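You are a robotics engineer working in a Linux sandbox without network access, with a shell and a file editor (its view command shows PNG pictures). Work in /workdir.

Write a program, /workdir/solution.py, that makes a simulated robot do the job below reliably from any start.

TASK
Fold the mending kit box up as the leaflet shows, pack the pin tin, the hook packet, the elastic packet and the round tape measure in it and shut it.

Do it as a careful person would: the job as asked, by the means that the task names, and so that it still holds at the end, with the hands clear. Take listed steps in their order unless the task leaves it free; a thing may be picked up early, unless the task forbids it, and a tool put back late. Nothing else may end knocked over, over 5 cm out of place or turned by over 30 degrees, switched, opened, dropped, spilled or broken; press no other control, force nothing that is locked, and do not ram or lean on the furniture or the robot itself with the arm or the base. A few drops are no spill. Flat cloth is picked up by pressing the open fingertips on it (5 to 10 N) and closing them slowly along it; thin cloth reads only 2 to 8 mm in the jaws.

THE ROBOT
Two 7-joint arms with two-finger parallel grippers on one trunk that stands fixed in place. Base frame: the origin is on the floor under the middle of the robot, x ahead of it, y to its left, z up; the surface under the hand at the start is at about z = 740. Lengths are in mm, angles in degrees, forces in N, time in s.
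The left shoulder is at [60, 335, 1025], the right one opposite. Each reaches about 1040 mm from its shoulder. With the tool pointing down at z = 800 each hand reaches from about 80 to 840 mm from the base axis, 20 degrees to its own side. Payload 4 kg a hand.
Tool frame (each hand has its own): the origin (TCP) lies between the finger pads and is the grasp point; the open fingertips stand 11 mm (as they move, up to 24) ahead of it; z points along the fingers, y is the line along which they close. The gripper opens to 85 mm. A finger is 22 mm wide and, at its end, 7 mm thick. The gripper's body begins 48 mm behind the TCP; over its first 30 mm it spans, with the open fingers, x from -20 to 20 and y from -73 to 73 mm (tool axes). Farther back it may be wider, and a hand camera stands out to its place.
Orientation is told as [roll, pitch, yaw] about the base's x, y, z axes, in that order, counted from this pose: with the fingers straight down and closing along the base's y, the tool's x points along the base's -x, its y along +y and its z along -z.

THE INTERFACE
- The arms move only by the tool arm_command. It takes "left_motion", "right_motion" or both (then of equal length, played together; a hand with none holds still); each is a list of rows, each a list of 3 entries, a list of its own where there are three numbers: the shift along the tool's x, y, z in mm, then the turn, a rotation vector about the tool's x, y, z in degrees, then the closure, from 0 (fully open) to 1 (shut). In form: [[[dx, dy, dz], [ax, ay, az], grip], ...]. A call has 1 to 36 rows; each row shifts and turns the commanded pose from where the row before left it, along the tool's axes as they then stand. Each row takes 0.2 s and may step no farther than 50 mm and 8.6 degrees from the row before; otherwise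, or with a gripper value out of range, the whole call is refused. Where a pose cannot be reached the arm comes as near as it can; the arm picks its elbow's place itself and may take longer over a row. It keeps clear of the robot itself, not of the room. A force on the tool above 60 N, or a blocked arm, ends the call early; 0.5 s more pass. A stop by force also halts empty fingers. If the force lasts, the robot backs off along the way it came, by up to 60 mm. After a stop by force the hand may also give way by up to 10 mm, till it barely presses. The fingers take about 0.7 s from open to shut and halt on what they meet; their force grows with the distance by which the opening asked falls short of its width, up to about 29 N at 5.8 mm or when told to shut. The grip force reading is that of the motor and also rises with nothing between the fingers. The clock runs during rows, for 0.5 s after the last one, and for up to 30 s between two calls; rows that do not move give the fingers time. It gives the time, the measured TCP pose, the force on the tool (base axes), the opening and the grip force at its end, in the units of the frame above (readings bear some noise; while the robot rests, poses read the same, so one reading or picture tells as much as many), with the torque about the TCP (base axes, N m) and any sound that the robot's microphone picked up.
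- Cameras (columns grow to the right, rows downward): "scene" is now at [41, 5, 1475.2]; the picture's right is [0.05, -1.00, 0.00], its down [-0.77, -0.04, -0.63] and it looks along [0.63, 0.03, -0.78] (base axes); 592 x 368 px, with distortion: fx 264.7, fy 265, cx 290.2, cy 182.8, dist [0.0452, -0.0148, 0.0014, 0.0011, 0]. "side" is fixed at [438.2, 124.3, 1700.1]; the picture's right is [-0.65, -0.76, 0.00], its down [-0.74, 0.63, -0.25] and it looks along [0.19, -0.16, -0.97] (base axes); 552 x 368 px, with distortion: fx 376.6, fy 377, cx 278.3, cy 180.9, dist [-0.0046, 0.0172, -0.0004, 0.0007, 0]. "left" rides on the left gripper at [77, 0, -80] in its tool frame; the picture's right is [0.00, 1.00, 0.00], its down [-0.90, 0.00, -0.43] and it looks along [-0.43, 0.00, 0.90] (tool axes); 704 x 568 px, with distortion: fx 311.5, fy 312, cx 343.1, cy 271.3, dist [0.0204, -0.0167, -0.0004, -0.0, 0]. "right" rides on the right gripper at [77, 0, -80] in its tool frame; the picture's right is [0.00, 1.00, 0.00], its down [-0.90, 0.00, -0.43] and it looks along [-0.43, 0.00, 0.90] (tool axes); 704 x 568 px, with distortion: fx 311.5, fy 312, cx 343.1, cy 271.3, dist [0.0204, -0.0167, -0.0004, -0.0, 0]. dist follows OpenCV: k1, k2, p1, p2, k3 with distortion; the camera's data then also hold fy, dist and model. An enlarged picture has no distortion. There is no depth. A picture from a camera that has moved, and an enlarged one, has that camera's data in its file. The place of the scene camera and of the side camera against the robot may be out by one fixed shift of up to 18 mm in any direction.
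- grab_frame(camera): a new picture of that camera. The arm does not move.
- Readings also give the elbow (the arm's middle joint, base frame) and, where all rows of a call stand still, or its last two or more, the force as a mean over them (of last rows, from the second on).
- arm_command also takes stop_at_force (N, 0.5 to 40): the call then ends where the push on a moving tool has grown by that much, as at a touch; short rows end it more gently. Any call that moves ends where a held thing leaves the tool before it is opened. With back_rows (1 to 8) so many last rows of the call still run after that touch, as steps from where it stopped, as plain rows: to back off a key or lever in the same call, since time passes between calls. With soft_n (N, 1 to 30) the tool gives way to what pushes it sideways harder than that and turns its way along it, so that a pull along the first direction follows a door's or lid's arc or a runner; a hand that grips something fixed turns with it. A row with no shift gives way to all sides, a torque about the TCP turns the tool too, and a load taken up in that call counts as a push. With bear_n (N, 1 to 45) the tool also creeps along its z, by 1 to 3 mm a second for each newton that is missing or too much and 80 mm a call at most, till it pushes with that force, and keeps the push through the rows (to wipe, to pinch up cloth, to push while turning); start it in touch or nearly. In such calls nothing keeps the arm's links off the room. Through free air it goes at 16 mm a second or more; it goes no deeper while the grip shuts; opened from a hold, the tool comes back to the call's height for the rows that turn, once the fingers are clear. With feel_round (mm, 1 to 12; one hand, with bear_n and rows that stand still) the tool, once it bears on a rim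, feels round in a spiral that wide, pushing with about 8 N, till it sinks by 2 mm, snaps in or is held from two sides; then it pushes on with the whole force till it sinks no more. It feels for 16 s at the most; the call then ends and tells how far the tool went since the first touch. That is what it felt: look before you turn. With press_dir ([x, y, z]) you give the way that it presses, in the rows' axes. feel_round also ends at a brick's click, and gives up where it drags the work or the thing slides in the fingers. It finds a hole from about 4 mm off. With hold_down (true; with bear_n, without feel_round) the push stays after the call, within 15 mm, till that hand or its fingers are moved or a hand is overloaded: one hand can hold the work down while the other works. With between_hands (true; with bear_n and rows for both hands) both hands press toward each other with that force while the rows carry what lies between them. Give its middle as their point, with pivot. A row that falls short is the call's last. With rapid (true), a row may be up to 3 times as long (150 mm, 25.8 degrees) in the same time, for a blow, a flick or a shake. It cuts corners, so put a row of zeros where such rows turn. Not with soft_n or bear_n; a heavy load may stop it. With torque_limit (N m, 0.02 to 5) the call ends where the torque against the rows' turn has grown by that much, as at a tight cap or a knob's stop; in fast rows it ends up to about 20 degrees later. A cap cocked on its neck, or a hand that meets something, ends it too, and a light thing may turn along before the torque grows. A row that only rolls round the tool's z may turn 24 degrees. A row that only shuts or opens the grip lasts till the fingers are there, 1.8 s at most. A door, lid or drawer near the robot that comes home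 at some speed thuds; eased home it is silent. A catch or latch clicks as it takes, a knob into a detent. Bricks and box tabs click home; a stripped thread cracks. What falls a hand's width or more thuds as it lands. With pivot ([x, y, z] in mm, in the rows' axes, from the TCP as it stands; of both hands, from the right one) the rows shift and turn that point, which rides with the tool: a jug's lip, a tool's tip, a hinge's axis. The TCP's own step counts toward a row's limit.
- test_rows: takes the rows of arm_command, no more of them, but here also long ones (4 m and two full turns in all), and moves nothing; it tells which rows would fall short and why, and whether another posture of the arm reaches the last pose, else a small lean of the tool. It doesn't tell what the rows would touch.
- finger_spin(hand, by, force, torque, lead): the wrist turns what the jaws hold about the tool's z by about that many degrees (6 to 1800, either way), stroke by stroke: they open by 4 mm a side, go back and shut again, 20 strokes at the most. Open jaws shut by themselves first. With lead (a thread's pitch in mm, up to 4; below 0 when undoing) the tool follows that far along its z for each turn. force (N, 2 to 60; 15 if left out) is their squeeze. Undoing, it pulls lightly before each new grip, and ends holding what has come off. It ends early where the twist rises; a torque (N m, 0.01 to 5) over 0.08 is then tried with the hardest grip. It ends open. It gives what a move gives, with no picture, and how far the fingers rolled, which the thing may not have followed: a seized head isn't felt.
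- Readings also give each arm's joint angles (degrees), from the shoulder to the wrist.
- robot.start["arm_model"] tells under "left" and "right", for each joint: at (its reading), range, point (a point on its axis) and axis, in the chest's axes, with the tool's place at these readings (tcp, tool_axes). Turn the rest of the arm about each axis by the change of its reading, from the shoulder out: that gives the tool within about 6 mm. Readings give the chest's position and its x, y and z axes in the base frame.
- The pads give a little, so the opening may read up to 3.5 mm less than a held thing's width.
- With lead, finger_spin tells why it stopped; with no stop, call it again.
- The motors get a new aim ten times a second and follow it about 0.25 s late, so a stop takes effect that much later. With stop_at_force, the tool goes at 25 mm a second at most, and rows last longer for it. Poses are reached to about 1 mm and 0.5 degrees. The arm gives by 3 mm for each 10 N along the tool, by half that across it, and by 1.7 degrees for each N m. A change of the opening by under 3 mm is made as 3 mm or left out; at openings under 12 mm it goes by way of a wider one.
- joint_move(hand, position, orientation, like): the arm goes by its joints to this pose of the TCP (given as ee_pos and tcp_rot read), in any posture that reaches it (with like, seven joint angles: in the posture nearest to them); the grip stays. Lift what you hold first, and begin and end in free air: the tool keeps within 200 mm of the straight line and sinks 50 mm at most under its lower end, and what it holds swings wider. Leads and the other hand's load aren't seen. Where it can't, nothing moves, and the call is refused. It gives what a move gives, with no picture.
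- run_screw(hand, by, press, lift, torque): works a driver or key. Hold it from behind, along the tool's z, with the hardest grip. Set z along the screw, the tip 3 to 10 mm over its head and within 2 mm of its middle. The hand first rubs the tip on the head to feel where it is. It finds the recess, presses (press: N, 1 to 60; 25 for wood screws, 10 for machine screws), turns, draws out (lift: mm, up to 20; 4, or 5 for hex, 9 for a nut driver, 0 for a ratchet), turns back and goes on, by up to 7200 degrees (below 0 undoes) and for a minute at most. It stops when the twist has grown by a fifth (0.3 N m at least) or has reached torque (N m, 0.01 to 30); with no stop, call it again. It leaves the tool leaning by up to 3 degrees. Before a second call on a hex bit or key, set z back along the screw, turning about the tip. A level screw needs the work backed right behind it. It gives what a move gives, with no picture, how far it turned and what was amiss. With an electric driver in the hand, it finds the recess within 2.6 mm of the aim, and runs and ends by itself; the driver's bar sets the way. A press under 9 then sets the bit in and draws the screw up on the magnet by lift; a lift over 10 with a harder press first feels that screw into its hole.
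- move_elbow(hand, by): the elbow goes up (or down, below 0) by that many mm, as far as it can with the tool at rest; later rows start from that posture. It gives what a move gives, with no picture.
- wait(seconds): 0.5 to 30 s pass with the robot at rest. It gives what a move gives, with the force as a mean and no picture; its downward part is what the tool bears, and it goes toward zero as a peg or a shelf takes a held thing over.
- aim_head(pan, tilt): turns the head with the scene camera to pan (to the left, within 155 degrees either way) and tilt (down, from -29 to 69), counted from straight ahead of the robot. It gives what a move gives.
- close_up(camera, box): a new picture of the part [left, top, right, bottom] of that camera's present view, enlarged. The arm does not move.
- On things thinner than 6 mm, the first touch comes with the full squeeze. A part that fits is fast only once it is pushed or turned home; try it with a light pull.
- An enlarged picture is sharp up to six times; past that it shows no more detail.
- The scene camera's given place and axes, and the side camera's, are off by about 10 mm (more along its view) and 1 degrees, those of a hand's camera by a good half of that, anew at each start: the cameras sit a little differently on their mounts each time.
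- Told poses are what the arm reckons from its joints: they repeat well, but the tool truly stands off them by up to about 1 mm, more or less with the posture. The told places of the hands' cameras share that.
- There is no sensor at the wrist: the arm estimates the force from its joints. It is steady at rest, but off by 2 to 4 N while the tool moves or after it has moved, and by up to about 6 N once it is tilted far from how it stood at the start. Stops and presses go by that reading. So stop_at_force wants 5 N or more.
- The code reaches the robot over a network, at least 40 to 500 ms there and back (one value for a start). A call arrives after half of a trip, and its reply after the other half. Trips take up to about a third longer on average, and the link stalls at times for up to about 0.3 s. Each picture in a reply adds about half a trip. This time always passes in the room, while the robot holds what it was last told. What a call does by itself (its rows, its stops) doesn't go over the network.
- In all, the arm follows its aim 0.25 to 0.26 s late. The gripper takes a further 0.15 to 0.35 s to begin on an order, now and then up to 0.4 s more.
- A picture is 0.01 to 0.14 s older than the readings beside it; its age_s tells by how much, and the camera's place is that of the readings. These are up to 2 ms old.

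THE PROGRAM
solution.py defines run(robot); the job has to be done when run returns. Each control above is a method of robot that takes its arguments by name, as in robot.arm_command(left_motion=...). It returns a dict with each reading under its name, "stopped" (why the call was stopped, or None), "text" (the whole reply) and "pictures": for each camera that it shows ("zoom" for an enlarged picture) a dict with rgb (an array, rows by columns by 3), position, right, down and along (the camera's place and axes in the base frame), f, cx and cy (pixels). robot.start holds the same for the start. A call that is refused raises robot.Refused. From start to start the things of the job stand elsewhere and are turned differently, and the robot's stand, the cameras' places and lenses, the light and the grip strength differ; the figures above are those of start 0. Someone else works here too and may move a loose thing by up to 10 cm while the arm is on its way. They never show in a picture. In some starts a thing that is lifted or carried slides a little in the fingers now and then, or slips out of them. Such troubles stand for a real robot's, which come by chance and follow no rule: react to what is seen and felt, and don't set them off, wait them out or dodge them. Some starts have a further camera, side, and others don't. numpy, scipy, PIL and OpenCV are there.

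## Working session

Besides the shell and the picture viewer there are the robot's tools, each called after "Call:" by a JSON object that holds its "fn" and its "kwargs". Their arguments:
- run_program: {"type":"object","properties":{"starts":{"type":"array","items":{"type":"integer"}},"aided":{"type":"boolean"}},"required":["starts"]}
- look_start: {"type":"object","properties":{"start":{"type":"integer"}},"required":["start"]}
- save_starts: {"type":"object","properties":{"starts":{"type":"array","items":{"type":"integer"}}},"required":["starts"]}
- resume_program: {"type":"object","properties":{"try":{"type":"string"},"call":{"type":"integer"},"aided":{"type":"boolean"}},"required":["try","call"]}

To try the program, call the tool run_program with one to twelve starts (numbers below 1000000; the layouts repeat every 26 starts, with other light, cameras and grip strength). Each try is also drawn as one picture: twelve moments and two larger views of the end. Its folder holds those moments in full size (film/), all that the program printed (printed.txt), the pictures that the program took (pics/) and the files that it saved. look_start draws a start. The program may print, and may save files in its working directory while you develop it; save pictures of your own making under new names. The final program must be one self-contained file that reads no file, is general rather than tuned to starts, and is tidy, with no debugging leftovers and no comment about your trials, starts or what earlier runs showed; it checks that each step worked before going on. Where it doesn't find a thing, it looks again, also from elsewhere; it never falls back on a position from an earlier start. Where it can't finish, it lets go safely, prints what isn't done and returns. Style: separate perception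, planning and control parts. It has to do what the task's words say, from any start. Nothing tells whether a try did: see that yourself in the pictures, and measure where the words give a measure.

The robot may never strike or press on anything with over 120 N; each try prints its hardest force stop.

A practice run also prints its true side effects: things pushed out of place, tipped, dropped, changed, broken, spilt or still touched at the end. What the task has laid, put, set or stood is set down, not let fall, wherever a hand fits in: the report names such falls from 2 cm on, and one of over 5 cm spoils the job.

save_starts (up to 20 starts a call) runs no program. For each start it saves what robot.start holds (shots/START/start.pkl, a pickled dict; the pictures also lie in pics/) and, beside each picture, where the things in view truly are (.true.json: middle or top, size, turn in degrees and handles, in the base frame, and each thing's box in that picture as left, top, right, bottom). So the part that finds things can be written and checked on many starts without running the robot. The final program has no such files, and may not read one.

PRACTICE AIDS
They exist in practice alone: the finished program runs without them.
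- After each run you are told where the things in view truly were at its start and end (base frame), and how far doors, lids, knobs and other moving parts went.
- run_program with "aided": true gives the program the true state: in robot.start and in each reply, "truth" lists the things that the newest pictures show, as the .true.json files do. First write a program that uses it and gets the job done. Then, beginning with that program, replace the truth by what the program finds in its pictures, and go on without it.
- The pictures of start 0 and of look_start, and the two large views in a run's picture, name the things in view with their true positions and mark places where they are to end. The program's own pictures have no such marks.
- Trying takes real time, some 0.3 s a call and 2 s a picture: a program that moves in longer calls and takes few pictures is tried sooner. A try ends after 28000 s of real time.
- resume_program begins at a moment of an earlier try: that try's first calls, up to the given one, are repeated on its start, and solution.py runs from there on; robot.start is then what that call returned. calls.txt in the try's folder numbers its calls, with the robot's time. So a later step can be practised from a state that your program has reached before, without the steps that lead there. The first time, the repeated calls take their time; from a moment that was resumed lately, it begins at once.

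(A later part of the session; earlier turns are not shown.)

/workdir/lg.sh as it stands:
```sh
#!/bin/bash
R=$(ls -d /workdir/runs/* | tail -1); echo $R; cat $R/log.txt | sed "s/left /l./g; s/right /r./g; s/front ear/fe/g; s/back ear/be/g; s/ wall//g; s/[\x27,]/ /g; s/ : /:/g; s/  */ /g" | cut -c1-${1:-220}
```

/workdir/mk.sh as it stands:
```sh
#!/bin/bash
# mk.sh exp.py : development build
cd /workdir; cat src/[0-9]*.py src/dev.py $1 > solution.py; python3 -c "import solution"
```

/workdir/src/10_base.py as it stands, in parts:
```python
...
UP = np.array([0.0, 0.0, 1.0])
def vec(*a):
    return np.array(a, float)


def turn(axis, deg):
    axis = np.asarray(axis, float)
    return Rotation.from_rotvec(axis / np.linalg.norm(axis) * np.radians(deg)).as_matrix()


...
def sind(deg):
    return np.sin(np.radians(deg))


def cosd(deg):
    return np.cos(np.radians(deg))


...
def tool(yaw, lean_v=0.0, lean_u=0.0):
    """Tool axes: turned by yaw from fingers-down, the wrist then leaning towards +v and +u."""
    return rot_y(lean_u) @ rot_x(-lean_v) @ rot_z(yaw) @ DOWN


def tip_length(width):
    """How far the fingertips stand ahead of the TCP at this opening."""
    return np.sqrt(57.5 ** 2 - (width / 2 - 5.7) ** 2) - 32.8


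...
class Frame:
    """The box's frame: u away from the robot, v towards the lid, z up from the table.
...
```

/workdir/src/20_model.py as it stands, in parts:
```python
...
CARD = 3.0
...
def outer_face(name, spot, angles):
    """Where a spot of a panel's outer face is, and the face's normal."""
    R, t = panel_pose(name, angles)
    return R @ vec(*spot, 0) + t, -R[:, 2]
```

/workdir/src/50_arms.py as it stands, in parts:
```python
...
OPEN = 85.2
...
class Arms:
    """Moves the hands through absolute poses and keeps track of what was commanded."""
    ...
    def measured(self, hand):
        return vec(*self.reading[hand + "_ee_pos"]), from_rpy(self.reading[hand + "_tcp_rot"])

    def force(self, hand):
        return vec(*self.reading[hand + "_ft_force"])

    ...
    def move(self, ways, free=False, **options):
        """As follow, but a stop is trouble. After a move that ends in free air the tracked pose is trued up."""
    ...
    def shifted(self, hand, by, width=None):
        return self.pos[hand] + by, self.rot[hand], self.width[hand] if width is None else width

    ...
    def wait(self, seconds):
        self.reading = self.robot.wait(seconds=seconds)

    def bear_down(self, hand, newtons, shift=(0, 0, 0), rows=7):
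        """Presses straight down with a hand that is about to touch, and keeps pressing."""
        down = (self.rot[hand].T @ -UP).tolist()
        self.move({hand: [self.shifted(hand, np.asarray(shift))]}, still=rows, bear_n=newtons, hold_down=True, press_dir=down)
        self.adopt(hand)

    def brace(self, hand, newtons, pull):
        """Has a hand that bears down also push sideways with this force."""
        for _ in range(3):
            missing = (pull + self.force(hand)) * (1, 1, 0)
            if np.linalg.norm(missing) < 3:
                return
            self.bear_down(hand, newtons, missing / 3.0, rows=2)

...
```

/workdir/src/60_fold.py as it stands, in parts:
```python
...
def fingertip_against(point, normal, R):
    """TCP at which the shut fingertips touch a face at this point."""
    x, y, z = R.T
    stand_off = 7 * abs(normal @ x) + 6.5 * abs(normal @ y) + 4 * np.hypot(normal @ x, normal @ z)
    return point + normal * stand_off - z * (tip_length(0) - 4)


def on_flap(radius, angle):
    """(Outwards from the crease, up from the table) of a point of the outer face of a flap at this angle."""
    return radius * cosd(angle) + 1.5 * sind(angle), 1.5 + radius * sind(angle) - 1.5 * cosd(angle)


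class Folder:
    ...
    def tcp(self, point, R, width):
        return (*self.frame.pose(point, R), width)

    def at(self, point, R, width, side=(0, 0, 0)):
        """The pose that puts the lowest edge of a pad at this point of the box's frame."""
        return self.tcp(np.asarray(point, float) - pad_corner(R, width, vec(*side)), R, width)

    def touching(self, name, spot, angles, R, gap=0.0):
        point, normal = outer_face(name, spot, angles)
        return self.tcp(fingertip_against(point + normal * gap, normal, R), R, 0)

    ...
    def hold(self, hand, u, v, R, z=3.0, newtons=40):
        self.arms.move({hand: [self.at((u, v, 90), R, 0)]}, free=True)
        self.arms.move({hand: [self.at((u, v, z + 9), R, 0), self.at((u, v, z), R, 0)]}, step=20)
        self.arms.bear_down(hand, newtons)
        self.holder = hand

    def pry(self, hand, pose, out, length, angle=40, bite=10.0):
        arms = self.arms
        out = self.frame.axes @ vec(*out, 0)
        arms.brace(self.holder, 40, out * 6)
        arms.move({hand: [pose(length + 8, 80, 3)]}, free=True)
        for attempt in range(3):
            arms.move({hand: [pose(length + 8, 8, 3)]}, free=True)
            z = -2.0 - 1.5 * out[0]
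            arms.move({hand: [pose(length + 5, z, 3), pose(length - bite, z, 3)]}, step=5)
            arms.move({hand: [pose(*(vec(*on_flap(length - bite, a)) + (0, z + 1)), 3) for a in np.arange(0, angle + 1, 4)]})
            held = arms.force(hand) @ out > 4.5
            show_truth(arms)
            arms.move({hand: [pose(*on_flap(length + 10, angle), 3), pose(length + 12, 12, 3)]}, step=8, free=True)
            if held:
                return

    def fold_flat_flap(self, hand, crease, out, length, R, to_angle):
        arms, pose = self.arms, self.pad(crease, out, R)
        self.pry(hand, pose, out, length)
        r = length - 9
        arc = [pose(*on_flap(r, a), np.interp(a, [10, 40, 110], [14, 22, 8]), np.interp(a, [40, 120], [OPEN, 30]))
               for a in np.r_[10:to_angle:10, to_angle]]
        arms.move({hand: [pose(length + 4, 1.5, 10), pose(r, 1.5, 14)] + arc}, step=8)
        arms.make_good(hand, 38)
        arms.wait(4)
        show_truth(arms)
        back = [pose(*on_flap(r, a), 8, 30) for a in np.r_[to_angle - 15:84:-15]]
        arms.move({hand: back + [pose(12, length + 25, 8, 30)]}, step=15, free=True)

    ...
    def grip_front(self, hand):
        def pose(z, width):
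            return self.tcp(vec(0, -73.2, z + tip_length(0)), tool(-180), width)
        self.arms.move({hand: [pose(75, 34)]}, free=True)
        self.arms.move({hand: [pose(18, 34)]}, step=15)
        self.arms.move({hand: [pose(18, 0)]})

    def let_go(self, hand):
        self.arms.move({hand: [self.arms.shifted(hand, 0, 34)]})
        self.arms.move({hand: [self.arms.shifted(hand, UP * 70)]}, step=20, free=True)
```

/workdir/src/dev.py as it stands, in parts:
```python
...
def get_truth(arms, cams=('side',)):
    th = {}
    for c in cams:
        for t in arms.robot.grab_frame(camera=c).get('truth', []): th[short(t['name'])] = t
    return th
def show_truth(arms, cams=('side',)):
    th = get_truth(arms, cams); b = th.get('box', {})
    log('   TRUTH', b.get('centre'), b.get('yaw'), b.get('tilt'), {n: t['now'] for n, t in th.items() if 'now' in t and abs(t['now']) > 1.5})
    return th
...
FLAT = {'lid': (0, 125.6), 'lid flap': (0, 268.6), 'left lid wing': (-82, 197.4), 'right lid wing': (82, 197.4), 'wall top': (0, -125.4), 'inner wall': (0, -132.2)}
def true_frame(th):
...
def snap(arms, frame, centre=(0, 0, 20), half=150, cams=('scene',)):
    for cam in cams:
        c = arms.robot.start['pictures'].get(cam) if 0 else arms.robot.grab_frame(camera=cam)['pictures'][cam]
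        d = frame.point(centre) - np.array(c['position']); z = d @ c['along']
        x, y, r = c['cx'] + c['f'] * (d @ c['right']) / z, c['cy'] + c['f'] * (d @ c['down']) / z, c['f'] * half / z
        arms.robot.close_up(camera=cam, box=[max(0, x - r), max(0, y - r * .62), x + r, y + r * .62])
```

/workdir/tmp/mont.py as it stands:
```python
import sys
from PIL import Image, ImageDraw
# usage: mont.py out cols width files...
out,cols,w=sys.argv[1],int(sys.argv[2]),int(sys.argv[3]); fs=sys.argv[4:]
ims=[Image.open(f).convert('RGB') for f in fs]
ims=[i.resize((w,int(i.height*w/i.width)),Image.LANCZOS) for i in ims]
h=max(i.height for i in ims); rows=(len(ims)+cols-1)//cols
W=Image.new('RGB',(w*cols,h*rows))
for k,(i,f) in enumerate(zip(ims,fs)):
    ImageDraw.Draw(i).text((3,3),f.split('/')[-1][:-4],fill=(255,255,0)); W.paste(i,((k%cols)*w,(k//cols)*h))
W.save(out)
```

```bash
cd /workdir; ./lg.sh 260; ls runs/025*/pics | tail -30
```

```text
/workdir/runs/025_start19
t444 l [500 380 1021] e[-0.3 0.1 0.6] F[1 -1 2] w85 
box [570.0 2.0 741.0] -6.0 0 None
pin tin [540.0 40.0 752.0] -141.0 0 None
inside None -6.0 None None
hook packet [530.0 -25.0 752.0] 174.0 0 None
elastic packet [607.0 -33.0 752.0] -6.0 0 None
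round tape measure [546.0 451.0 749.0] 98.0 0 None
lid flap [590.0 207.0 878.0] None None 101.9
l.lid wing [504.0 168.0 836.0] None None 90.3
lid [587.0 169.0 820.0] None None 0.2
r.lid wing [667.0 151.0 836.0] None None 89.2
wall top [562.0 -72.0 790.0] None None 90.7
front [562.0 -75.0 766.0] None None 89.4
inner [563.0 -68.0 766.0] None None 88.4
r.fe [619.0 -77.0 766.0] None None 89.6
l.be [518.0 82.0 766.0] None None 85.9
back [579.0 97.0 757.0] None None 40.3
r.be [636.0 70.0 766.0] None None 87.8
t449 r [560 -100 791] e[0.3 -1.4 -0.7] F[1 0 0] w0 
t452 l [593 236 848] e[0.0 0.5 0.4] F[0 0 -2] w0 
t458 l [570 7 885] e[-0.2 0.7 -0.3] F[1 2 1] w0 
 TRUTH [570.0 3.0 743.0] -6.0 1 { wall top:90.7 front:89.4 inner:88.4 lid:49.0 lid flap:101.9 r.lid wing:89.2 l.lid wing:90.3 r.side:90.0 l.side:89.7 back:90.5}
t460 l [568 -8 866] e[-0.9 0.5 -0.3] F[1 1 1] w0 
 TRUTH [569.0 2.0 741.0] -6.0 0 { wall top:90.7 front:89.4 inner:88.4 lid:61.1 lid flap:101.9 l.lid wing:90.3 back:90.5 l.side:89.7 r.side:90.0 l.be:90.0}
t462 l [567 -17 849] e[-0.6 0.3 -0.6] F[1 1 2] w0 
 TRUTH [570.0 2.0 741.0] -6.0 0 { wall top:90.7 front:89.4 inner:88.4 lid:71.6 lid flap:101.9 l.lid wing:90.3 r.side:90.0 l.side:89.7 back:90.5 l.be:90.0}
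t464 l [567 -22 835] e[-0.4 0.9 -0.9] F[1 0 1] w0 
 TRUTH [570.0 2.0 741.0] -6.0 0 { wall top:90.7 front:89.4 lid flap:101.8 inner:88.4 lid:80.0 l.lid wing:90.3 r.side:90.0 l.side:89.7 back:90.5 l.be:90.0}
t465 l [566 -25 823] e[-0.7 0.7 -0.2] F[0 0 1] w0 
 TRUTH [570.0 2.0 741.0] -6.0 0 { wall top:90.7 front:89.4 inner:88.4 lid flap:101.7 lid:86.9 l.lid wing:90.3 r.side:90.0 l.side:89.7 back:90.5 l.be:90.0}
t466 l [567 -26 817] e[-0.3 0.3 -0.2] F[0 0 1] w0 
 TRUTH [570.0 2.0 741.0] -6.0 0 { wall top:90.7 front:89.4 inner:88.4 lid:90.0 lid flap:101.7 l.lid wing:90.3 r.side:90.0 l.side:89.7 back:90.5 l.be:90.0}
t468 l [567 -26 812] e[-0.2 0.6 0.7] F[-1 -1 4] w0 
 TRUTH [570.0 2.0 741.0] -6.0 0 { wall top:90.7 front:89.4 inner:88.4 lid:92.6 lid flap:101.7 l.lid wing:90.3 r.side:90.0 l.side:89.7 back:90.5 l.be:90.0}
t469 l [567 -26 812] e[-0.3 0.6 6.0] F[-3 1 13] w0 
 TRUTH [570.0 2.0 741.0] -6.0 0 { wall top:90.7 front:89.4 lid:92.6 inner:88.4 lid flap:101.8 l.lid wing:90.3 r.side:90.0 l.side:89.7 back:90.5 l.be:90.1}
t472 l [566 -25 896] e[-0.8 1.3 -0.3] F[0 -1 -2] w0 
 TRUTH [570.0 2.0 741.0] -6.0 0 { wall top:90.7 front:89.4 inner:88.4 lid flap:101.6 lid:63.1 l.lid wing:90.3 r.lid wing:89.1 r.side:90.0 l.side:89.7 back:82.5 l.be:89.1}
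 TRUTH [570.0 2.0 741.0] -6.0 0 { wall top:90.7 front:89.4 inner:88.4 lid flap:101.6 lid:63.2 l.lid wing:90.2 r.lid wing:89.1 r.side:90.0 l.side:89.7 back:82.6 l.be:89.1}
343_side.json
343_side.png
345_scene.json
345_scene.png
346_side.json
346_side.png
348_scene.json
348_scene.png
349_side.json
349_side.png
351_scene.json
351_scene.png
352_side.json
352_side.png
353_scene.json
353_scene.png
354_zoom.json
354_zoom.png
356_scene.json
356_scene.png
357_side.json
357_side.png
359_scene.json
359_scene.png
360_side.json
360_side.png
361_scene.json
361_scene.png
362_zoom.json
362_zoom.png
```

```bash
cd /workdir; ls runs/025*/pics/*zoom.png; python3 tmp/mont.py tmp/m.png 2 700 runs/025*/pics/*zoom.png
```

```text
runs/025_start19/pics/324_zoom.png
runs/025_start19/pics/331_zoom.png
runs/025_start19/pics/354_zoom.png
runs/025_start19/pics/362_zoom.png
```

View /workdir/tmp/m.png

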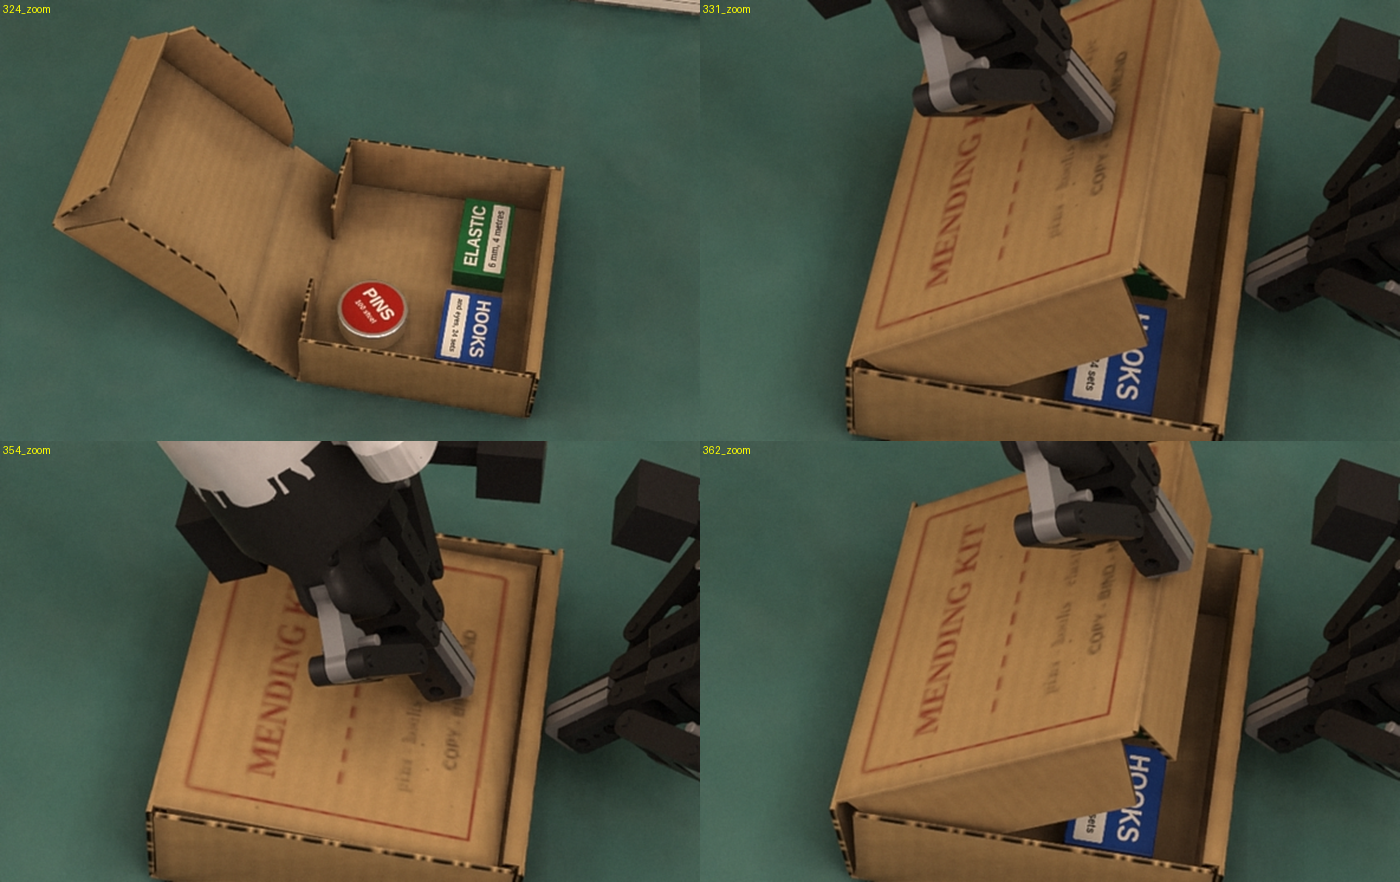

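```bash
cd /workdir
grep -n "" runs/025*/calls.txt | sed -n 1,3p; tail -22 runs/025*/calls.txt
cat > exp.py <<'EOF'
def run(robot):
    arms = Arms(robot)
    f = Frame(570, 2, -6, 1, 740.); k = Folder(arms, f); L, F = 'left', 'right'
    R = tool(90, 30)
    def top(v, z): return k.tcp(fingertip_against(vec(0, v, z), UP, R), R, 0)
    def pose(b, l, r=240): return k.touching('lid', (0, r), {'back': b, 'lid': l}, tool(90, np.interp(b + l, [30, 100, 180], [60, 40, 30])))
    arms.move({L: [pose(90, l, 256) for l in (65, 72, 80, 88, 92)]}, step=8)
    show_truth(arms, ('scene',))
    for d in (6, 6, 5, 4):
        arms.move({L: [arms.shifted(L, -UP * d)]}, step=3)
        show_truth(arms, ('scene',))
    arms.wait(20)
    arms.move({L: [arms.shifted(L, UP * 30), arms.shifted(L, UP * 200)]}, step=8)
    show_truth(arms, ('scene', 'side'))
    arms.wait(10)
    show_truth(arms, ('scene', 'side'))
    snap(arms, f, centre=(0, 0, 50), half=150)
EOF
./mk.sh exp.py
```

```text
1:1 0.1 s grab_frame
2:2 0.2 s grab_frame
3:3 4.0 s arm_command
294 465.4 s arm_command
295 465.4 s grab_frame
296 465.5 s grab_frame
297 466.5 s arm_command
298 466.6 s grab_frame
299 466.7 s grab_frame
300 467.7 s arm_command
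301 467.8 s grab_frame
302 467.9 s grab_frame
303 468.9 s arm_command
304 468.9 s grab_frame
305 469.0 s grab_frame
306 469.1 s grab_frame
307 469.2 s close_up
308 472.2 s arm_command
309 472.3 s grab_frame
310 472.4 s grab_frame
311 483.0 s wait
312 483.0 s grab_frame
313 483.1 s grab_frame
314 483.2 s grab_frame
315 483.3 s close_up
```

Call:
{"fn": "resume_program", "kwargs": {"try": "025_start19", "call": 315, "aided": true}}

```text
start 19: the program ran to its end; ended at 529 s after 19 calls; force stops 0; side effects: none; picture: runs/026_start19/film.png
truly, at the start (base frame, mm): mending kit box middle [567.0, 6.0, 741.0], turned -4.0 degrees; pin tin middle [607.0, -267.0, 749.0], turned -136.0 degrees; mending kit box inside top [567.0, 8.0, 743.0], turned -4.0 degrees; hook packet middle [570.0, -367.0, 749.0], turned -100.0 degrees; elastic packet middle [680.0, 417.0, 749.0], turned -139.0 degrees; round tape measure middle [546.0, 451.0, 749.0], turned 98.0 degrees; mending kit box left lid wing middle [480.0, 213.0, 741.0], turned to 0.0 degrees (shut 90.0, open 0.0); mending kit box lid middle [580.0, 203.0, 741.0], turned to 0.0 degrees (shut 90.0, open 0.0); mending kit box lid flap middle [586.0, 295.0, 741.0], turned to 0.0 degrees (shut 90.0, open 0.0); mending kit box inner wall middle [557.0, -150.0, 741.0], turned to 0.0 degrees (shut 90.0, open 0.0); mending kit box left back ear middle [463.0, 114.0, 741.0], turned to 0.0 degrees (shut 90.0, open 0.0); mending kit box wall top middle [559.0, -122.0, 741.0], turned to -0.0 degrees (shut 90.0, open 0.0); mending kit box back wall middle [574.0, 107.0, 741.0], turned to -0.0 degrees (shut 90.0, open 0.0); mending kit box front wall middle [560.0, -95.0, 741.0], turned to -0.0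 degrees (shut 90.0, open 0.0); mending kit box left front ear middle [450.0, -89.0, 741.0], turned to -0.0 degrees (shut 90.0, open 0.0); mending kit box right lid wing middle [681.0, 200.0, 741.0], turned to 0.0 degrees (shut 90.0, open 0.0)
truly, at the end (base frame, mm): mending kit box middle [570.0, 2.0, 741.0], turned -6.0 degrees; pin tin middle [540.0, 41.0, 752.0], turned -142.0 degrees; mending kit box inside top [570.0, 4.0, 743.0], turned -6.0 degrees; hook packet middle [530.0, -24.0, 752.0], turned 174.0 degrees; elastic packet middle [607.0, -33.0, 752.0], turned -6.0 degrees; round tape measure middle [546.0, 451.0, 749.0], turned 98.0 degrees; mending kit box wall top middle [563.0, -71.0, 790.0], turned to 90.7 degrees (shut 90.0, open 0.0); mending kit box front wall middle [562.0, -74.0, 766.0], turned to 89.4 degrees (shut 90.0, open 0.0); mending kit box inner wall middle [563.0, -67.0, 766.0], turned to 88.4 degrees (shut 90.0, open 0.0); mending kit box lid flap middle [575.0, 53.0, 908.0], turned to 101.7 degrees (shut 90.0, open 0.0); mending kit box left side middle [484.0, 11.0, 766.0], turned to 89.7 degrees (shut 90.0, open 0.0); mending kit box right side middle [656.0, -6.0, 766.0], turned to 90.0 degrees (shut 90.0, open 0.0); mending kit box right back ear middle [636.0, 70.0, 766.0], turned to 87.9 degrees (shut 90.0, open 0.0); mending kit box left back ear middle [519.0, 83.0, 766.0], turned to 86.9 degrees (shut 90.0, open 0.0); mending kit box lid middle [579.0, 90.0, 848.0], turned to 55.2 degrees (shut 90.0, open 0.0); mending kit box back wall middle [580.0, 94.0, 761.0], turned to 50.5 degrees (shut 90.0, open 0.0)
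truly, parts that move: mending kit box left lid wing turns from 90 (shut) to 0 (open) degrees: 0 at the start, 0 to 90.3 on the way, 89.6 at the end; mending kit box lid turns from 90 (shut) to 0 (open) degrees: 0 at the start, 0 to 92.6 on the way, 55.2 at the end; mending kit box lid flap turns from 90 (shut) to 0 (open) degrees: 0 at the start, 0 to 104.1 on the way, 101.7 at the end; mending kit box inner wall turns from 90 (shut) to 0 (open) degrees: 0 at the start, 0 to 88.4 on the way, 88.4 at the end; mending kit box left back ear turns from 90 (shut) to 0 (open) degrees: 0 at the start, 0 to 86.9 on the way, 86.9 at the end; mending kit box wall top turns from 90 (shut) to 0 (open) degrees: -0 at the start, -0 to 90.7 on the way, 90.7 at the end; mending kit box back wall turns from 90 (shut) to 0 (open) degrees: -0 at the start, -0 to 90.6 on the way, 50.5 at the end; mending kit box front wall turns from 90 (shut) to 0 (open) degrees: -0 at the start, -0 to 89.4 on the way, 89.4 at the end
```

```bash
cd /workdir; ./lg.sh 260
```

```text
/workdir/runs/026_start19
t487 l [566 -42 813] e[0.5 -0.0 0.5] F[1 -1 1] w0 
 TRUTH [570.0 2.0 741.0] -6.0 0 { wall top:90.7 front:89.4 inner:88.4 lid flap:101.6 lid:92.4 r.lid wing:88.8 l.lid wing:89.6 r.side:90.0 l.side:89.7 back:89.8}
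t488 l [566 -42 811] e[0.5 -0.6 4.3] F[0 1 6] w0 
 TRUTH [570.0 2.0 741.0] -6.0 0 { wall top:90.7 front:89.4 inner:88.4 lid flap:102.4 lid:92.6 r.lid wing:88.8 l.lid wing:89.6 r.side:90.0 l.side:89.7 back:90.5}
t489 l [566 -42 811] e[0.5 -0.6 10.0] F[-3 3 14] w0 
 TRUTH [570.0 2.0 741.0] -6.0 0 { wall top:90.7 front:89.4 inner:88.4 lid flap:102.7 lid:92.6 r.lid wing:88.8 l.lid wing:89.6 r.side:90.0 l.side:89.7 back:90.6}
t490 l [566 -42 810] e[0.6 -0.7 14.7] F[-5 5 21] w0 
 TRUTH [570.0 2.0 741.0] -6.0 0 { wall top:90.7 front:89.4 inner:88.4 lid flap:103.1 lid:92.6 r.lid wing:88.8 l.lid wing:89.6 r.side:90.0 l.side:89.7 back:90.6}
t491 l [566 -42 810] e[0.6 -0.7 18.6] F[-8 6 28] w0 
 TRUTH [570.0 2.0 741.0] -6.0 0 { wall top:90.7 front:89.4 inner:88.4 lid flap:103.5 lid:92.6 r.lid wing:88.8 l.lid wing:89.6 r.side:90.0 l.side:89.7 back:90.6}
t517 l [565 -43 993] e[-0.8 -0.8 1.3] F[0 -1 -2] w0 
 TRUTH [570.0 2.0 741.0] -6.0 0 { wall top:90.7 front:89.4 inner:88.4 lid flap:101.7 l.side:89.7 r.side:90.0 r.be:87.9 l.be:86.9 lid:55.2 back:50.5}
 TRUTH [570.0 2.0 741.0] -6.0 0 { wall top:90.7 front:89.4 inner:88.4 lid flap:101.7 l.side:89.7 r.side:90.0 r.be:87.9 l.be:86.9 lid:55.2 back:50.5}
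```

```bash
cd /workdir
grep -h -i "crept\|bear\|press" runs/02[2-4]*/log.txt | head -5; head -8 runs/024*/log.txt | cut -c1-250
python3 - <<'EOF'
import re
s=open('src/50_arms.py').read()
i=s.index('    def bear_down')
s=s[:i]+'''    def press(self, hand, newtons, sideways=(0, 0, 0)):
        """Has a hand that touches push down with this force, and sideways with that one."""
        want = UP * newtons - np.asarray(sideways, float)
        for _ in range(4):
            missing = want - self.force(hand)
            if np.abs(missing).max() < 3:
                return
            self.move({hand: [self.shifted(hand, -missing / (3.0, 3.0, 1.7))]}, step=6)

    def let_up(self, hand):
        """Takes the push off evenly, so that the fingertips do not drag what they stand on."""
        p, _ = self.measured(hand)
        self.move({hand: [(p, self.rot[hand], self.width[hand])]}, step=6)
'''
open('src/50_arms.py','w').write(s)
s=open('src/60_fold.py').read()
s=s.replace("self.arms.bear_down(hand, newtons)","self.arms.press(hand, newtons)").replace("arms.brace(self.holder, 40, out * 6)","arms.press(self.holder, 40, out * 6)")
s=s.replace("def fold_flat_flap(self, hand, crease, out, length, R, to_angle):","def fold_flat_flap(self, hand, crease, out, length, R, to_angle, dwell=4.0):").replace("arms.wait(4)","arms.wait(dwell)")
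s=s.replace("for a in np.r_[to_angle - 15:84:-15]]","for a in np.r_[to_angle - 15:0.58 * to_angle - 10:-15]]").replace("back + [pose(12, length + 25, 8, 30)]","back + [pose(max(12, on_flap(length + 6, 0.58 * to_angle - 10)[0]), length + 25, 8, 30)]")
s+='''
    def raise_back(self):
        arms, frame = self.arms, self.frame
        lid_hand, front_hand = frame.lid_hand, frame.front_hand
        R = tool(90, 60)
        arms.move({lid_hand: [self.at((0, 345, 130), R, 0)]}, free=True)
        self.grip_front(front_hand)
        p0, R0, width = arms.shifted(front_hand, 0)
        pivot, axis = frame.point((0, -78, 0)), frame.axes[:, 0] * frame.side

        def tipped(angle):
            Q = turn(axis, angle)
            return pivot + Q @ (p0 - pivot) + UP * angle * 0.1, Q @ R0, width

        def behind_lid(back):
            return self.touching("lid", (0, 240), {"back": back, "lid": back * 0.12}, tool(90, np.interp(back, [25, 90], [60, 40])))

        arms.move({front_hand: [tipped(a) for a in (4, 8, 12, 15)]})
        arms.move({lid_hand: [self.at((0, 335, 12), R, 0), self.at((0, 250, 12), R, 0)]}, step=20, free=True)
        arms.move({front_hand: [tipped(a) for a in (12, 8, 4, 0)]})
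        arms.move({lid_hand: [behind_lid(b) for b in np.r_[10:91:5]]}, step=15)
        arms.wait(3)
        show_truth(arms, ('scene',))
        arms.move({lid_hand: [behind_lid(b) for b in np.r_[85:24:-10]] + [self.at((0, 345, 70), R, 0), self.at((0, 380, 200), R, 0)]}, step=20, free=True)
        self.let_go(front_hand)

    def on_lid(self, back, gap=0.0):
        R = tool(-90, -40)
        point, normal = outer_face("lid", (0, 165), {"back": back})
        return self.tcp(fingertip_against(point - normal * (CARD + gap), -normal, R), R, 0)

    def lay_lid_back(self, hand):
        self.arms.move({hand: [self.on_lid(52, 90)]}, free=True)
        self.arms.move({hand: [self.on_lid(52, 5)] + [self.on_lid(b) for b in np.r_[48:-1:-6]]}, step=12)
        self.arms.press(hand, 40)
        self.holder = hand

    def release_lid(self, hand):
        self.arms.let_up(hand)
        self.arms.move({hand: [self.on_lid(b) for b in np.r_[6:55:6]] + [self.on_lid(54, 100)]}, step=12, free=True)

    def shut(self):
        arms, frame = self.arms, self.frame
        lid_hand, front_hand = frame.lid_hand, frame.front_hand
        RF, wide = tool(-180, -62), 80.0

        def at_front(gap, up=0.0):
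            return self.tcp(fingertip_against(vec(0, -78 - gap, 36 + up), vec(0, -1, 0), RF), RF, 0)

        def at_flap(lid, flap, r, gap=0.0):
            return self.touching("flap", (0, 268.6 + r), {"back": 90, "lid": lid, "flap": flap}, RF, gap)

        def behind_lid(back, lid, h, lean, gap=0.0):
            R = tool(180, lean)
            point, normal = outer_face("lid", (0, 125.5 + h), {"back": back, "lid": lid})
            return pad_against(point + normal * gap, normal, R, wide, vec(0, -1, 0)), R

        def astride(lid, gap=0.0):
            lean = 35 - (lid - 64) * 0.68
            p, R = behind_lid(90, lid, 70, lean)
            behind = pad_against(vec(0, 78 + gap, 0), vec(0, 1, 0), R, wide, vec(0, 1, 0))
            along = vec(0, -sind(lid), cosd(lid))
            return self.tcp(p + along * (behind[1] - p[1]) / along[1], R, wide)

        def sweep(*a):
            return self.tcp(*behind_lid(*a), wide)

        arms.move({front_hand: [at_front(30, 100)]}, free=True)
        arms.move({front_hand: [at_front(30), at_front(0.5)]}, step=20, free=True)
        p, R, _ = sweep(30, 0, 115, 60, 5)
        out = frame.axes[:, 1] * 70
        arms.move({lid_hand: [(p + out + UP * 150, R, wide)]}, free=True)
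        arms.move({lid_hand: [(p + out, R, wide), (p, R, wide)]}, step=25, free=True)
        arms.move({lid_hand: [sweep(b, (b - 35) * 0.2, 115, np.interp(b, [35, 90], [60, 45])) for b in np.r_[35:91:5]]
                   + [sweep(90, a, 115, np.interp(a, [11, 45], [45, 38])) for a in np.r_[15:46:5]]}, step=15)
        show_truth(arms, ('scene', 'side'))
        arms.move({lid_hand: [sweep(90, 50, 95, 37), astride(56, 14), astride(64, 10), astride(64)]}, step=6)
        show_truth(arms, ('scene', 'side'))
        snap(arms, frame, centre=(0, 0, 50), half=170)
        p, R, _ = at_flap(64, 45, 30, 12)
        out = -frame.axes[:, 1] * 45
        arms.move({front_hand: [at_front(50), (p + out, R, 0), (p, R, 0)]}, step=15, free=True)
        show_truth(arms, ('scene', 'side'))
        arms.move({front_hand: [at_flap(64, a, 30) for a in np.r_[45:81:5]]}, step=4)
        show_truth(arms, ('scene', 'side'))
        arms.move({front_hand: [at_flap(64, a, 30) for a in np.r_[85:106:5]]}, step=4)
        show_truth(arms, ('scene', 'side'))
        lids = np.r_[66:79:2]
        arms.move({lid_hand: [astride(a) for a in lids], front_hand: [at_flap(a, 106, np.interp(a, [64, 78], [30, 15])) for a in lids]})
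        show_truth(arms, ('scene', 'side'))
        snap(arms, frame, centre=(0, 0, 50), half=170)
        arms.move({front_hand: [arms.shifted(front_hand, -frame.axes[:, 1] * 30 + UP * 8)]}, step=6)
        show_truth(arms, ('scene', 'side'))
        arms.move({lid_hand: [astride(a) for a in np.r_[80:97:2]]})
        show_truth(arms, ('scene', 'side'))
        arms.move({lid_hand: [arms.shifted(lid_hand, UP * 20 + frame.axes[:, 1] * 8), arms.shifted(lid_hand, UP * 150 + frame.axes[:, 1] * 100)]}, step=15, free=True)
'''
s=s.replace('''def on_flap(''','''def pad_against(point, normal, R, width, side):
    """TCP at which the tip of the pad that lies towards `side` touches a face at this point."""
    x, y, z = R.T
    stand_off = 9 * abs(normal @ x) + 1.25 * abs(normal @ y) + 2.0
    return point + normal * stand_off - z * (tip_length(width) - 2) - y * np.sign(y @ side) * (width / 2 + 3.25)


def on_flap(''')
open('src/60_fold.py','w').write(s)
EOF
cat > exp.py <<'EOF'
def run(robot):
    arms = Arms(robot); th0 = get_truth(arms, ('side', 'scene')); f = true_frame(th0); k = Folder(arms, f)
    L, F = f.lid_hand, f.front_hand
    arms.move({F: [k.at((0, -70, 120), tool(-180), 34)]}, free=True)
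    k.raise_back()
    k.frame = true_frame(show_truth(arms, ('side', 'scene')))
    k.lay_lid_back(F)
    snap(arms, f, centre=(0, 80, 50), half=260)
    def lidframe():
        th = show_truth(arms, ('side', 'scene'))
        return true_frame({n: t for n, t in th.items() if n in FLAT or n == 'back wall'} | {'box': dict(th['box'], pivot=None)} if 0 else {n: t for n, t in th.items() if n in FLAT or n == 'back wall'})
    for s in (-1, 1):
        k.frame = lidframe()
        k.fold_flat_flap(L, (82 * s, 213), (s, 0), 41, tool(90, 35), 158)
    k.frame = lidframe()
    arms.move({L: [k.at((60, 330, 130), tool(180), OPEN)]}, free=True)
    k.fold_flat_flap(L, (0, 268.6), (0, 1), 40, tool(180), 97, dwell=2)
    arms.move({L: [k.at((0, 380, 200), tool(180, 40), OPEN)]}, free=True)
    k.release_lid(F)
    k.frame = true_frame(show_truth(arms, ('side', 'scene')))
    snap(arms, f, centre=(0, 80, 50), half=260)
    k.shut()
    show_truth(arms, ('scene', 'side'))
    arms.wait(20)
    show_truth(arms, ('scene', 'side'))
    snap(arms, f, centre=(0, 0, 50), half=150)
EOF
./mk.sh exp.py
```

```text
t255 r [588,159,855] e[-0.2,-1.2,0.4] F[2,2,1] w0  
t257 r [588,161,769] e[-0.1,0.3,0.9] F[1,0,1] w0  
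t259 r [590,162,768] e[1.4,1.3,-0.5] F[-11,-10,40] w0  
   TRUTH [574.0, 5.0, 742.0] -6.0 0 {'left back ear': 82.6, 'right back ear': 87.7, 'left side': 91.4, 'right side': 90.0, 'inner wall': 87.4}
t260 r [589,161,768] e[5.3,3.1,0.0] F[-3,-3,37] w0  
t261 r [589,161,767] e[2.9,0.7,-0.2] F[0,-1,40] w0  
t263 r [589,161,767] e[1.8,0.0,0.0] F[3,1,39] w0  
t264 l [506,224,837] e[-0.7,-0.5,0.4] F[0,0,-1] w85  
```

Call:
{"fn": "resume_program", "kwargs": {"try": "022_start19", "call": 167, "aided": true}}

```text
start 19: the program crashed; ended at 418 s after 117 calls; force stops 0; side effects: kit box lid is still touched; picture: runs/027_start19/film.png
truly, at the start (base frame, mm): mending kit box middle [567.0, 6.0, 741.0], turned -4.0 degrees; pin tin middle [607.0, -267.0, 749.0], turned -136.0 degrees; mending kit box inside top [567.0, 8.0, 743.0], turned -4.0 degrees; hook packet middle [570.0, -367.0, 749.0], turned -100.0 degrees; elastic packet middle [680.0, 417.0, 749.0], turned -139.0 degrees; round tape measure middle [546.0, 451.0, 749.0], turned 98.0 degrees; mending kit box left lid wing middle [480.0, 213.0, 741.0], turned to 0.0 degrees (shut 90.0, open 0.0); mending kit box lid middle [580.0, 203.0, 741.0], turned to 0.0 degrees (shut 90.0, open 0.0); mending kit box lid flap middle [586.0, 295.0, 741.0], turned to 0.0 degrees (shut 90.0, open 0.0); mending kit box inner wall middle [557.0, -150.0, 741.0], turned to 0.0 degrees (shut 90.0, open 0.0); mending kit box left back ear middle [463.0, 114.0, 741.0], turned to 0.0 degrees (shut 90.0, open 0.0); mending kit box wall top middle [559.0, -122.0, 741.0], turned to -0.0 degrees (shut 90.0, open 0.0); mending kit box back wall middle [574.0, 107.0, 741.0], turned to -0.0 degrees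 (shut 90.0, open 0.0); mending kit box front wall middle [560.0, -95.0, 741.0], turned to -0.0 degrees (shut 90.0, open 0.0); mending kit box left front ear middle [450.0, -89.0, 741.0], turned to -0.0 degrees (shut 90.0, open 0.0); mending kit box right lid wing middle [681.0, 200.0, 741.0], turned to 0.0 degrees (shut 90.0, open 0.0)
truly, at the end (base frame, mm): mending kit box middle [572.0, 15.0, 741.0], turned -6.0 degrees; pin tin middle [607.0, -267.0, 749.0], turned -136.0 degrees; mending kit box inside top [573.0, 16.0, 743.0], turned -6.0 degrees; hook packet middle [570.0, -367.0, 749.0], turned -100.0 degrees; elastic packet middle [680.0, 417.0, 749.0], turned -139.0 degrees; round tape measure middle [546.0, 451.0, 749.0], turned 98.0 degrees; mending kit box lid flap middle [564.0, -61.0, 817.0], turned to 42.0 degrees (shut 90.0, open 0.0); mending kit box lid middle [573.0, 25.0, 808.0], turned to 79.5 degrees (shut 90.0, open 0.0); mending kit box back wall middle [580.0, 93.0, 766.0], turned to 86.1 degrees (shut 90.0, open 0.0); mending kit box wall top middle [565.0, -58.0, 790.0], turned to 90.6 degrees (shut 90.0, open 0.0); mending kit box front wall middle [564.0, -62.0, 766.0], turned to 89.4 degrees (shut 90.0, open 0.0); mending kit box inner wall middle [565.0, -55.0, 766.0], turned to 88.6 degrees (shut 90.0, open 0.0); mending kit box right back ear middle [639.0, 82.0, 766.0], turned to 89.3 degrees (shut 90.0, open 0.0); mending kit box left back ear middle [521.0, 94.0, 766.0], turned to 89.3 degrees (shut 90.0, open 0.0); mending kit box right front ear middle [622.0, -64.0, 766.0], turned to 89.6 degrees (shut 90.0, open 0.0); mending kit box left front ear middle [508.0, -52.0, 766.0], turned to 89.6 degrees (shut 90.0, open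 0.0)
truly, parts that move: mending kit box left lid wing turns from 90 (shut) to 0 (open) degrees: 0 at the start, 0 to 158.3 on the way, 92 at the end; mending kit box lid turns from 90 (shut) to 0 (open) degrees: 0 at the start, -0.5 to 86.8 on the way, 79.5 at the end; mending kit box lid flap turns from 90 (shut) to 0 (open) degrees: 0 at the start, 0 to 94.6 on the way, 42 at the end; mending kit box inner wall turns from 90 (shut) to 0 (open) degrees: 0 at the start, 0 to 88.6 on the way, 88.6 at the end; mending kit box left back ear turns from 90 (shut) to 0 (open) degrees: 0 at the start, 0 to 90 on the way, 89.3 at the end; mending kit box wall top turns from 90 (shut) to 0 (open) degrees: -0 at the start, -0 to 92.2 on the way, 90.6 at the end; mending kit box back wall turns from 90 (shut) to 0 (open) degrees: -0 at the start, -1.5 to 90.5 on the way, 86.1 at the end; mending kit box front wall turns from 90 (shut) to 0 (open) degrees: -0 at the start, -0 to 90.4 on the way, 89.4 at the end
Traceback (most recent call last):
  File "solution.py", line 592, in run
    k.shut()
    ~~~~~~^^
  File "solution.py", line 529, in shut
    arms.move({lid_hand: [arms.shifted(lid_hand, UP * 20 + frame.axes[:, 1] * 8), arms.shifted(lid_hand, UP * 150 + frame.axes[:, 1] * 100)]}, step=15, free=True)
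    ~~~~~~~~~^^^^^^^^^^^^^^^^^^^^^^^^^^^^^^^^^^^^^^^^^^^^^^^^^^^^^^^^^^^^^^^^^^^^^^^^^^^^^^^^^^^^^^^^^^^^^^^^^^^^^^^^^^^^^^^^^^^^^^^^^^^^^^^^^^^^^^^^^^^^^^^^^^^^^
  File "solution.py", line 237, in move
    raise Trouble(why)
<run_path>.Trouble: stopped in row 3 (left hand): the held thing left the tool; the commanded pose is now the measured one
```

```bash
cd /workdir; ./lg.sh 230
```

```text
/workdir/runs/027_start19
t256 r [565 -66 883] e[-0.2 0.1 -0.2] F[0 0 0] w35 
t258 l [609 362 891] e[-0.3 0.4 -0.1] F[0 -2 -3] w0 
t259 r [565 -69 839] e[0.2 -0.2 -0.4] F[-1 0 1] w35 
t260 r [564 -69 782] e[-0.4 0.1 -0.7] F[1 2 0] w35 
t262 r [564 -69 782] e[-0.6 0.0 -0.8] F[1 1 1] w10 
t263 r [563 -80 784] e[-0.5 0.4 -0.0] F[1 1 0] w10 
t266 l [599 267 772] e[-0.7 -0.3 -0.9] F[1 -2 -2] w0 
t267 r [564 -69 782] e[-0.4 -0.3 -0.4] F[-1 0 0] w10 
t274 l [580 82 920] e[-0.4 0.5 -0.2] F[2 0 -1] w0 
 TRUTH [573.0 4.0 743.0] -6.0 1 { wall top:92.2 front:90.2 inner:88.4 lid:9.5 r.fe:89.7 l.side:89.8 r.side:90.0}
t284 l [612 397 961] e[-0.3 0.1 -0.3] F[0 -1 -4] w0 
t285 r [565 -69 782] e[-0.2 -0.1 -0.4] F[0 1 -1] w34 
t287 r [565 -70 852] e[-0.2 -0.6 0.1] F[-1 1 -2] w34 
 TRUTH [573.0 4.0 741.0] -6.0 0 { wall top:90.6 inner:88.5 front:89.4 r.fe:89.6 l.side:89.8 r.side:90.0 r.be:87.8 l.be:85.8 back:39.5}
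t291 r [576 44 887] e[-0.4 -0.5 0.8] F[2 1 -1] w0 
t295 r [587 155 768] e[-0.3 0.2 1.2] F[1 2 3] w0 
t296 r [587 155 768] e[-0.6 -0.4 22.2] F[-10 -10 33] w0 
t297 r [587 155 767] e[2.6 2.7 26.4] F[-6 -6 36] w0 
t298 r [587 155 767] e[4.5 4.5 28.5] F[-4 -2 36] w0 
t299 r [587 155 767] e[5.8 5.3 30.5] F[-3 -2 40] w0 
 TRUTH [574.0 18.0 785.0] -6.0 34 { back:34.1 l.be:85.2 r.be:87.2 l.side:89.8 r.side:90.0 inner:88.5}
t300 r [587 154 768] e[8.7 5.8 30.8] F[0 1 38] w0 
t301 r [587 154 768] e[10.6 5.4 31.8] F[1 0 40] w0 
t302 r [586 154 768] e[12.0 5.2 32.1] F[4 1 38] w0 
t304 l [506 224 838] e[0.5 -0.3 0.7] F[1 0 0] w85 
t305 l [505 224 766] e[-0.7 -0.4 0.8] F[1 1 0] w85 
t307 l [514 223 756] e[-9.4 0.6 0.0] F[-16 3 3] w86 
t310 l [521 222 777] e[-9.4 0.6 -0.5] F[-15 2 1] w86 
 TRUTH [574.0 18.0 785.0] -6.0 34 { l.lid wing:31.4 back:34.1 l.be:85.2 r.be:87.2 l.side:89.8 r.side:90.0 inner:88.5}
t312 l [501 224 769] e[-0.5 0.2 0.2] F[2 0 0] w85 
t316 l [553 225 784] e[-0.6 -1.4 2.0] F[-1 -1 4] w30 
t317 l [554 226 782] e[-0.7 -2.1 2.2] F[-1 -2 2] w30 
 TRUTH [574.0 18.0 785.0] -6.0 34 { l.lid wing:158.3 back:34.1 l.be:85.2 r.be:87.2 l.side:89.8 r.side:90.0 inner:88.5}
t324 l [513 231 833] e[-0.5 0.5 0.3] F[1 0 -2] w30 
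 TRUTH [574.0 18.0 785.0] -6.0 34 { back:34.1 l.lid wing:92.0 l.be:85.2 r.be:87.2 l.side:89.8 r.side:90.0 inner:88.5}
t325 r [587 154 768] e[8.9 4.9 33.1] F[0 -1 42] w0 
t325 r [587 155 768] e[7.1 5.4 32.2] F[-2 -1 41] w0 
t326 r [587 155 768] e[5.8 5.9 31.7] F[-3 0 41] w0 
t327 r [587 155 768] e[4.8 6.1 31.1] F[-4 0 40] w0 
t328 l [682 206 836] e[-0.9 -0.1 -1.3] F[0 -1 0] w85 
t330 l [684 205 766] e[0.8 -0.7 1.2] F[1 0 -1] w85 
t332 l [674 207 756] e[8.7 -0.8 3.0] F[16 -4 0] w86 
t334 l [667 208 779] e[7.6 -0.7 4.5] F[12 -4 0] w86 
 TRUTH [574.0 18.0 785.0] -6.0 34 { r.lid wing:34.3 back:34.1 l.be:85.2 r.be:87.2 l.lid wing:92.0 l.side:89.8 r.side:90.0 inner:88.5}
t336 l [688 205 769] e[0.5 -0.6 -0.3] F[0 1 0] w85 
t341 l [637 217 784] e[0.2 -0.7 2.0] F[2 -1 4] w30 
t342 l [637 218 782] e[0.4 -0.7 2.9] F[2 -2 4] w30 
 TRUTH [574.0 18.0 785.0] -6.0 34 { r.lid wing:156.2 back:34.1 l.be:85.2 r.be:87.2 l.lid wing:92.0 l.side:89.8 r.side:90.0 inner:88.5}
t348 l [678 213 834] e[0.0 -0.4 0.5] F[0 -1 -3] w30 
 TRUTH [574.0 18.0 785.0] -6.0 34 { back:34.1 r.lid wing:90.8 l.be:85.2 r.be:87.2 l.lid wing:92.0 l.side:89.8 r.side:90.0 inner:88.5}
t352 l [666 328 881] e[-0.4 0.5 -0.1] F[2 -1 1] w85 
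t353 r [587 155 768] e[5.8 4.3 31.4] F[-3 -3 41] w0 
t354 r [587 155 768] e[6.7 3.3 30.9] F[-4 -5 41] w0 
t354 r [587 155 768] e[7.7 2.8 30.2] F[-2 -3 39] w0 
t356 l [600 277 834] e[-0.7 -1.4 0.4] F[1 -1 1] w85 
t357 l [602 280 762] e[1.2 1.6 -0.0] F[0 0 0] w85 
t358 l [600 270 752] e[0.9 9.4 0.8] F[3 13 3] w86 
t361 l [600 264 772] e[1.1 9.7 0.4] F[1 12 3] w86 
 TRUTH [574.0 18.0 785.0] -6.0 34 { lid flap:31.1 back:34.1 l.be:85.1 r.be:87.2 l.lid wing:92.0 r.lid wing:90.8 l.side:89.8 r.side:90.0 inner:88.5}
t363 l [600 282 764] e[-1.5 -0.7 -1.1] F[1 -2 2] w85 
t366 l [600 254 799] e[1.2 2.1 0.6] F[1 5 1] w46 
t367 l [599 251 799] e[2.4 2.4 1.5] F[3 4 2] w46 
t368 l [599 251 799] e[2.9 2.1 2.1] F[3 4 2] w46 
 TRUTH [574.0 18.0 785.0] -6.0 34 { lid flap:94.6 back:34.1 l.be:85.1 r.be:87.2 l.lid wing:92.0 r.lid wing:90.8 l.side:89.8 r.side:90.0 inner:88.5}
t373 l [603 294 831] e[0.7 0.5 0.5] F[0 0 0] w30 
t375 l [613 390 949] e[0.2 0.2 0.0] F[2 -1 -1] w85 
t377 r [587 155 768] e[-0.1 0.1 0.8] F[4 2 2] w0 
t381 r [576 34 892] e[-0.6 0.2 0.4] F[2 1 -1] w0 
 TRUTH [574.0 18.0 784.0] -6.0 34 { wall top:90.6 inner:88.5 front:89.4 r.fe:89.6 l.side:89.8 r.side:90.0 r.be:87.2 l.be:85.1 back:34.1 lid flap:52.2}
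t385 r [560 -117 885] e[0.1 -0.9 -0.3] F[2 2 0] w0 
t387 r [563 -87 785] e[-0.2 -0.3 -0.4] F[2 1 -1] w0 
t389 l [608 339 933] e[0.7 -0.1 0.1] F[1 0 -2] w80 
t391 l [601 269 785] e[0.7 0.1 1.7] F[0 3 3] w80 
t398 l [577 55 858] e[-1.0 0.9 1.1] F[2 1 0] w80 
 TRUTH [573.0 15.0 744.0] -6.0 2 { lid:42.0 wall top:90.6 front:89.4 inner:88.5 r.fe:89.6 l.lid wing:92.0 r.lid wing:90.8 lid flap:52.2 back:90.5 r.be:90.0}
t402 l [578 67 813] e[-1.3 -0.2 1.9] F[1 2 0] w80 
 TRUTH [574.0 13.0 742.0] -6.0 0 { wall top:90.6 front:89.4 inner:88.6 lid:59.8 back:90.5 r.fe:89.6 lid flap:52.1 l.be:90.0 r.be:90.1 l.lid wing:92.0}
t405 r [563 -90 872] e[-0.3 -0.7 -0.8] F[1 1 -1] w0 
 TRUTH [573.0 11.0 741.0] -6.0 0 { lid flap:52.1 lid:59.3 back:90.5 l.be:90.0 r.be:90.0 wall top:90.6 l.lid wing:92.0 r.lid wing:90.7 front:89.4 inner:88.6}
t408 r [564 -78 843] e[-0.4 -1.1 0.3] F[1 1 2] w0 
 TRUTH [574.0 17.0 742.0] -6.0 0 { lid flap:74.0 lid:64.3 back:90.2 wall top:90.6 l.be:89.7 front:89.4 r.be:89.7 inner:88.6 l.lid wing:92.0 r.lid wing:90.7}
t410 r [565 -68 834] e[-0.4 -1.7 -0.4] F[1 -2 2] w0 
 TRUTH [574.0 17.0 741.0] -6.0 0 { lid flap:93.2 lid:66.6 wall top:90.6 back:88.8 front:89.4 inner:88.6 l.be:89.5 r.be:89.5 r.fe:89.6 l.fe:89.6}
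t412 l [578 63 806] e[-0.6 0.6 4.2] F[0 4 6] w81 r [564 -73 815] e[-0.6 -0.9 0.4] F[1 -1 3] w0 
 TRUTH [574.0 17.0 741.0] -6.0 0 { lid flap:92.8 wall top:90.6 lid:73.1 back:90.2 front:89.4 inner:88.6 l.be:89.7 r.be:89.7 r.fe:89.6 l.fe:89.6}
t414 r [562 -103 822] e[-0.1 -0.3 -0.1] F[1 1 -1] w0 
 TRUTH [573.0 16.0 741.0] -6.0 0 { lid:75.4 lid flap:53.6 back:90.5 wall top:90.6 front:89.4 l.be:90.0 inner:88.6 r.be:90.0 r.fe:89.6 l.fe:89.6}
t417 l [577 54 795] e[-0.9 -3.0 8.2] F[-2 1 10] w82 
 TRUTH [573.0 14.0 741.0] -6.0 0 { lid:86.8 lid flap:26.1 back:90.4 wall top:90.6 front:89.4 r.be:89.9 inner:88.6 l.be:89.9 r.fe:89.6 l.fe:89.6}
t418 l [578 67 812] e[-10.6 -89.6 -124.8] F[0 -1 -1] w80 stopped in row 3 (l.hand): the held thing l.the tool; the commanded pose is now the measured one 
```

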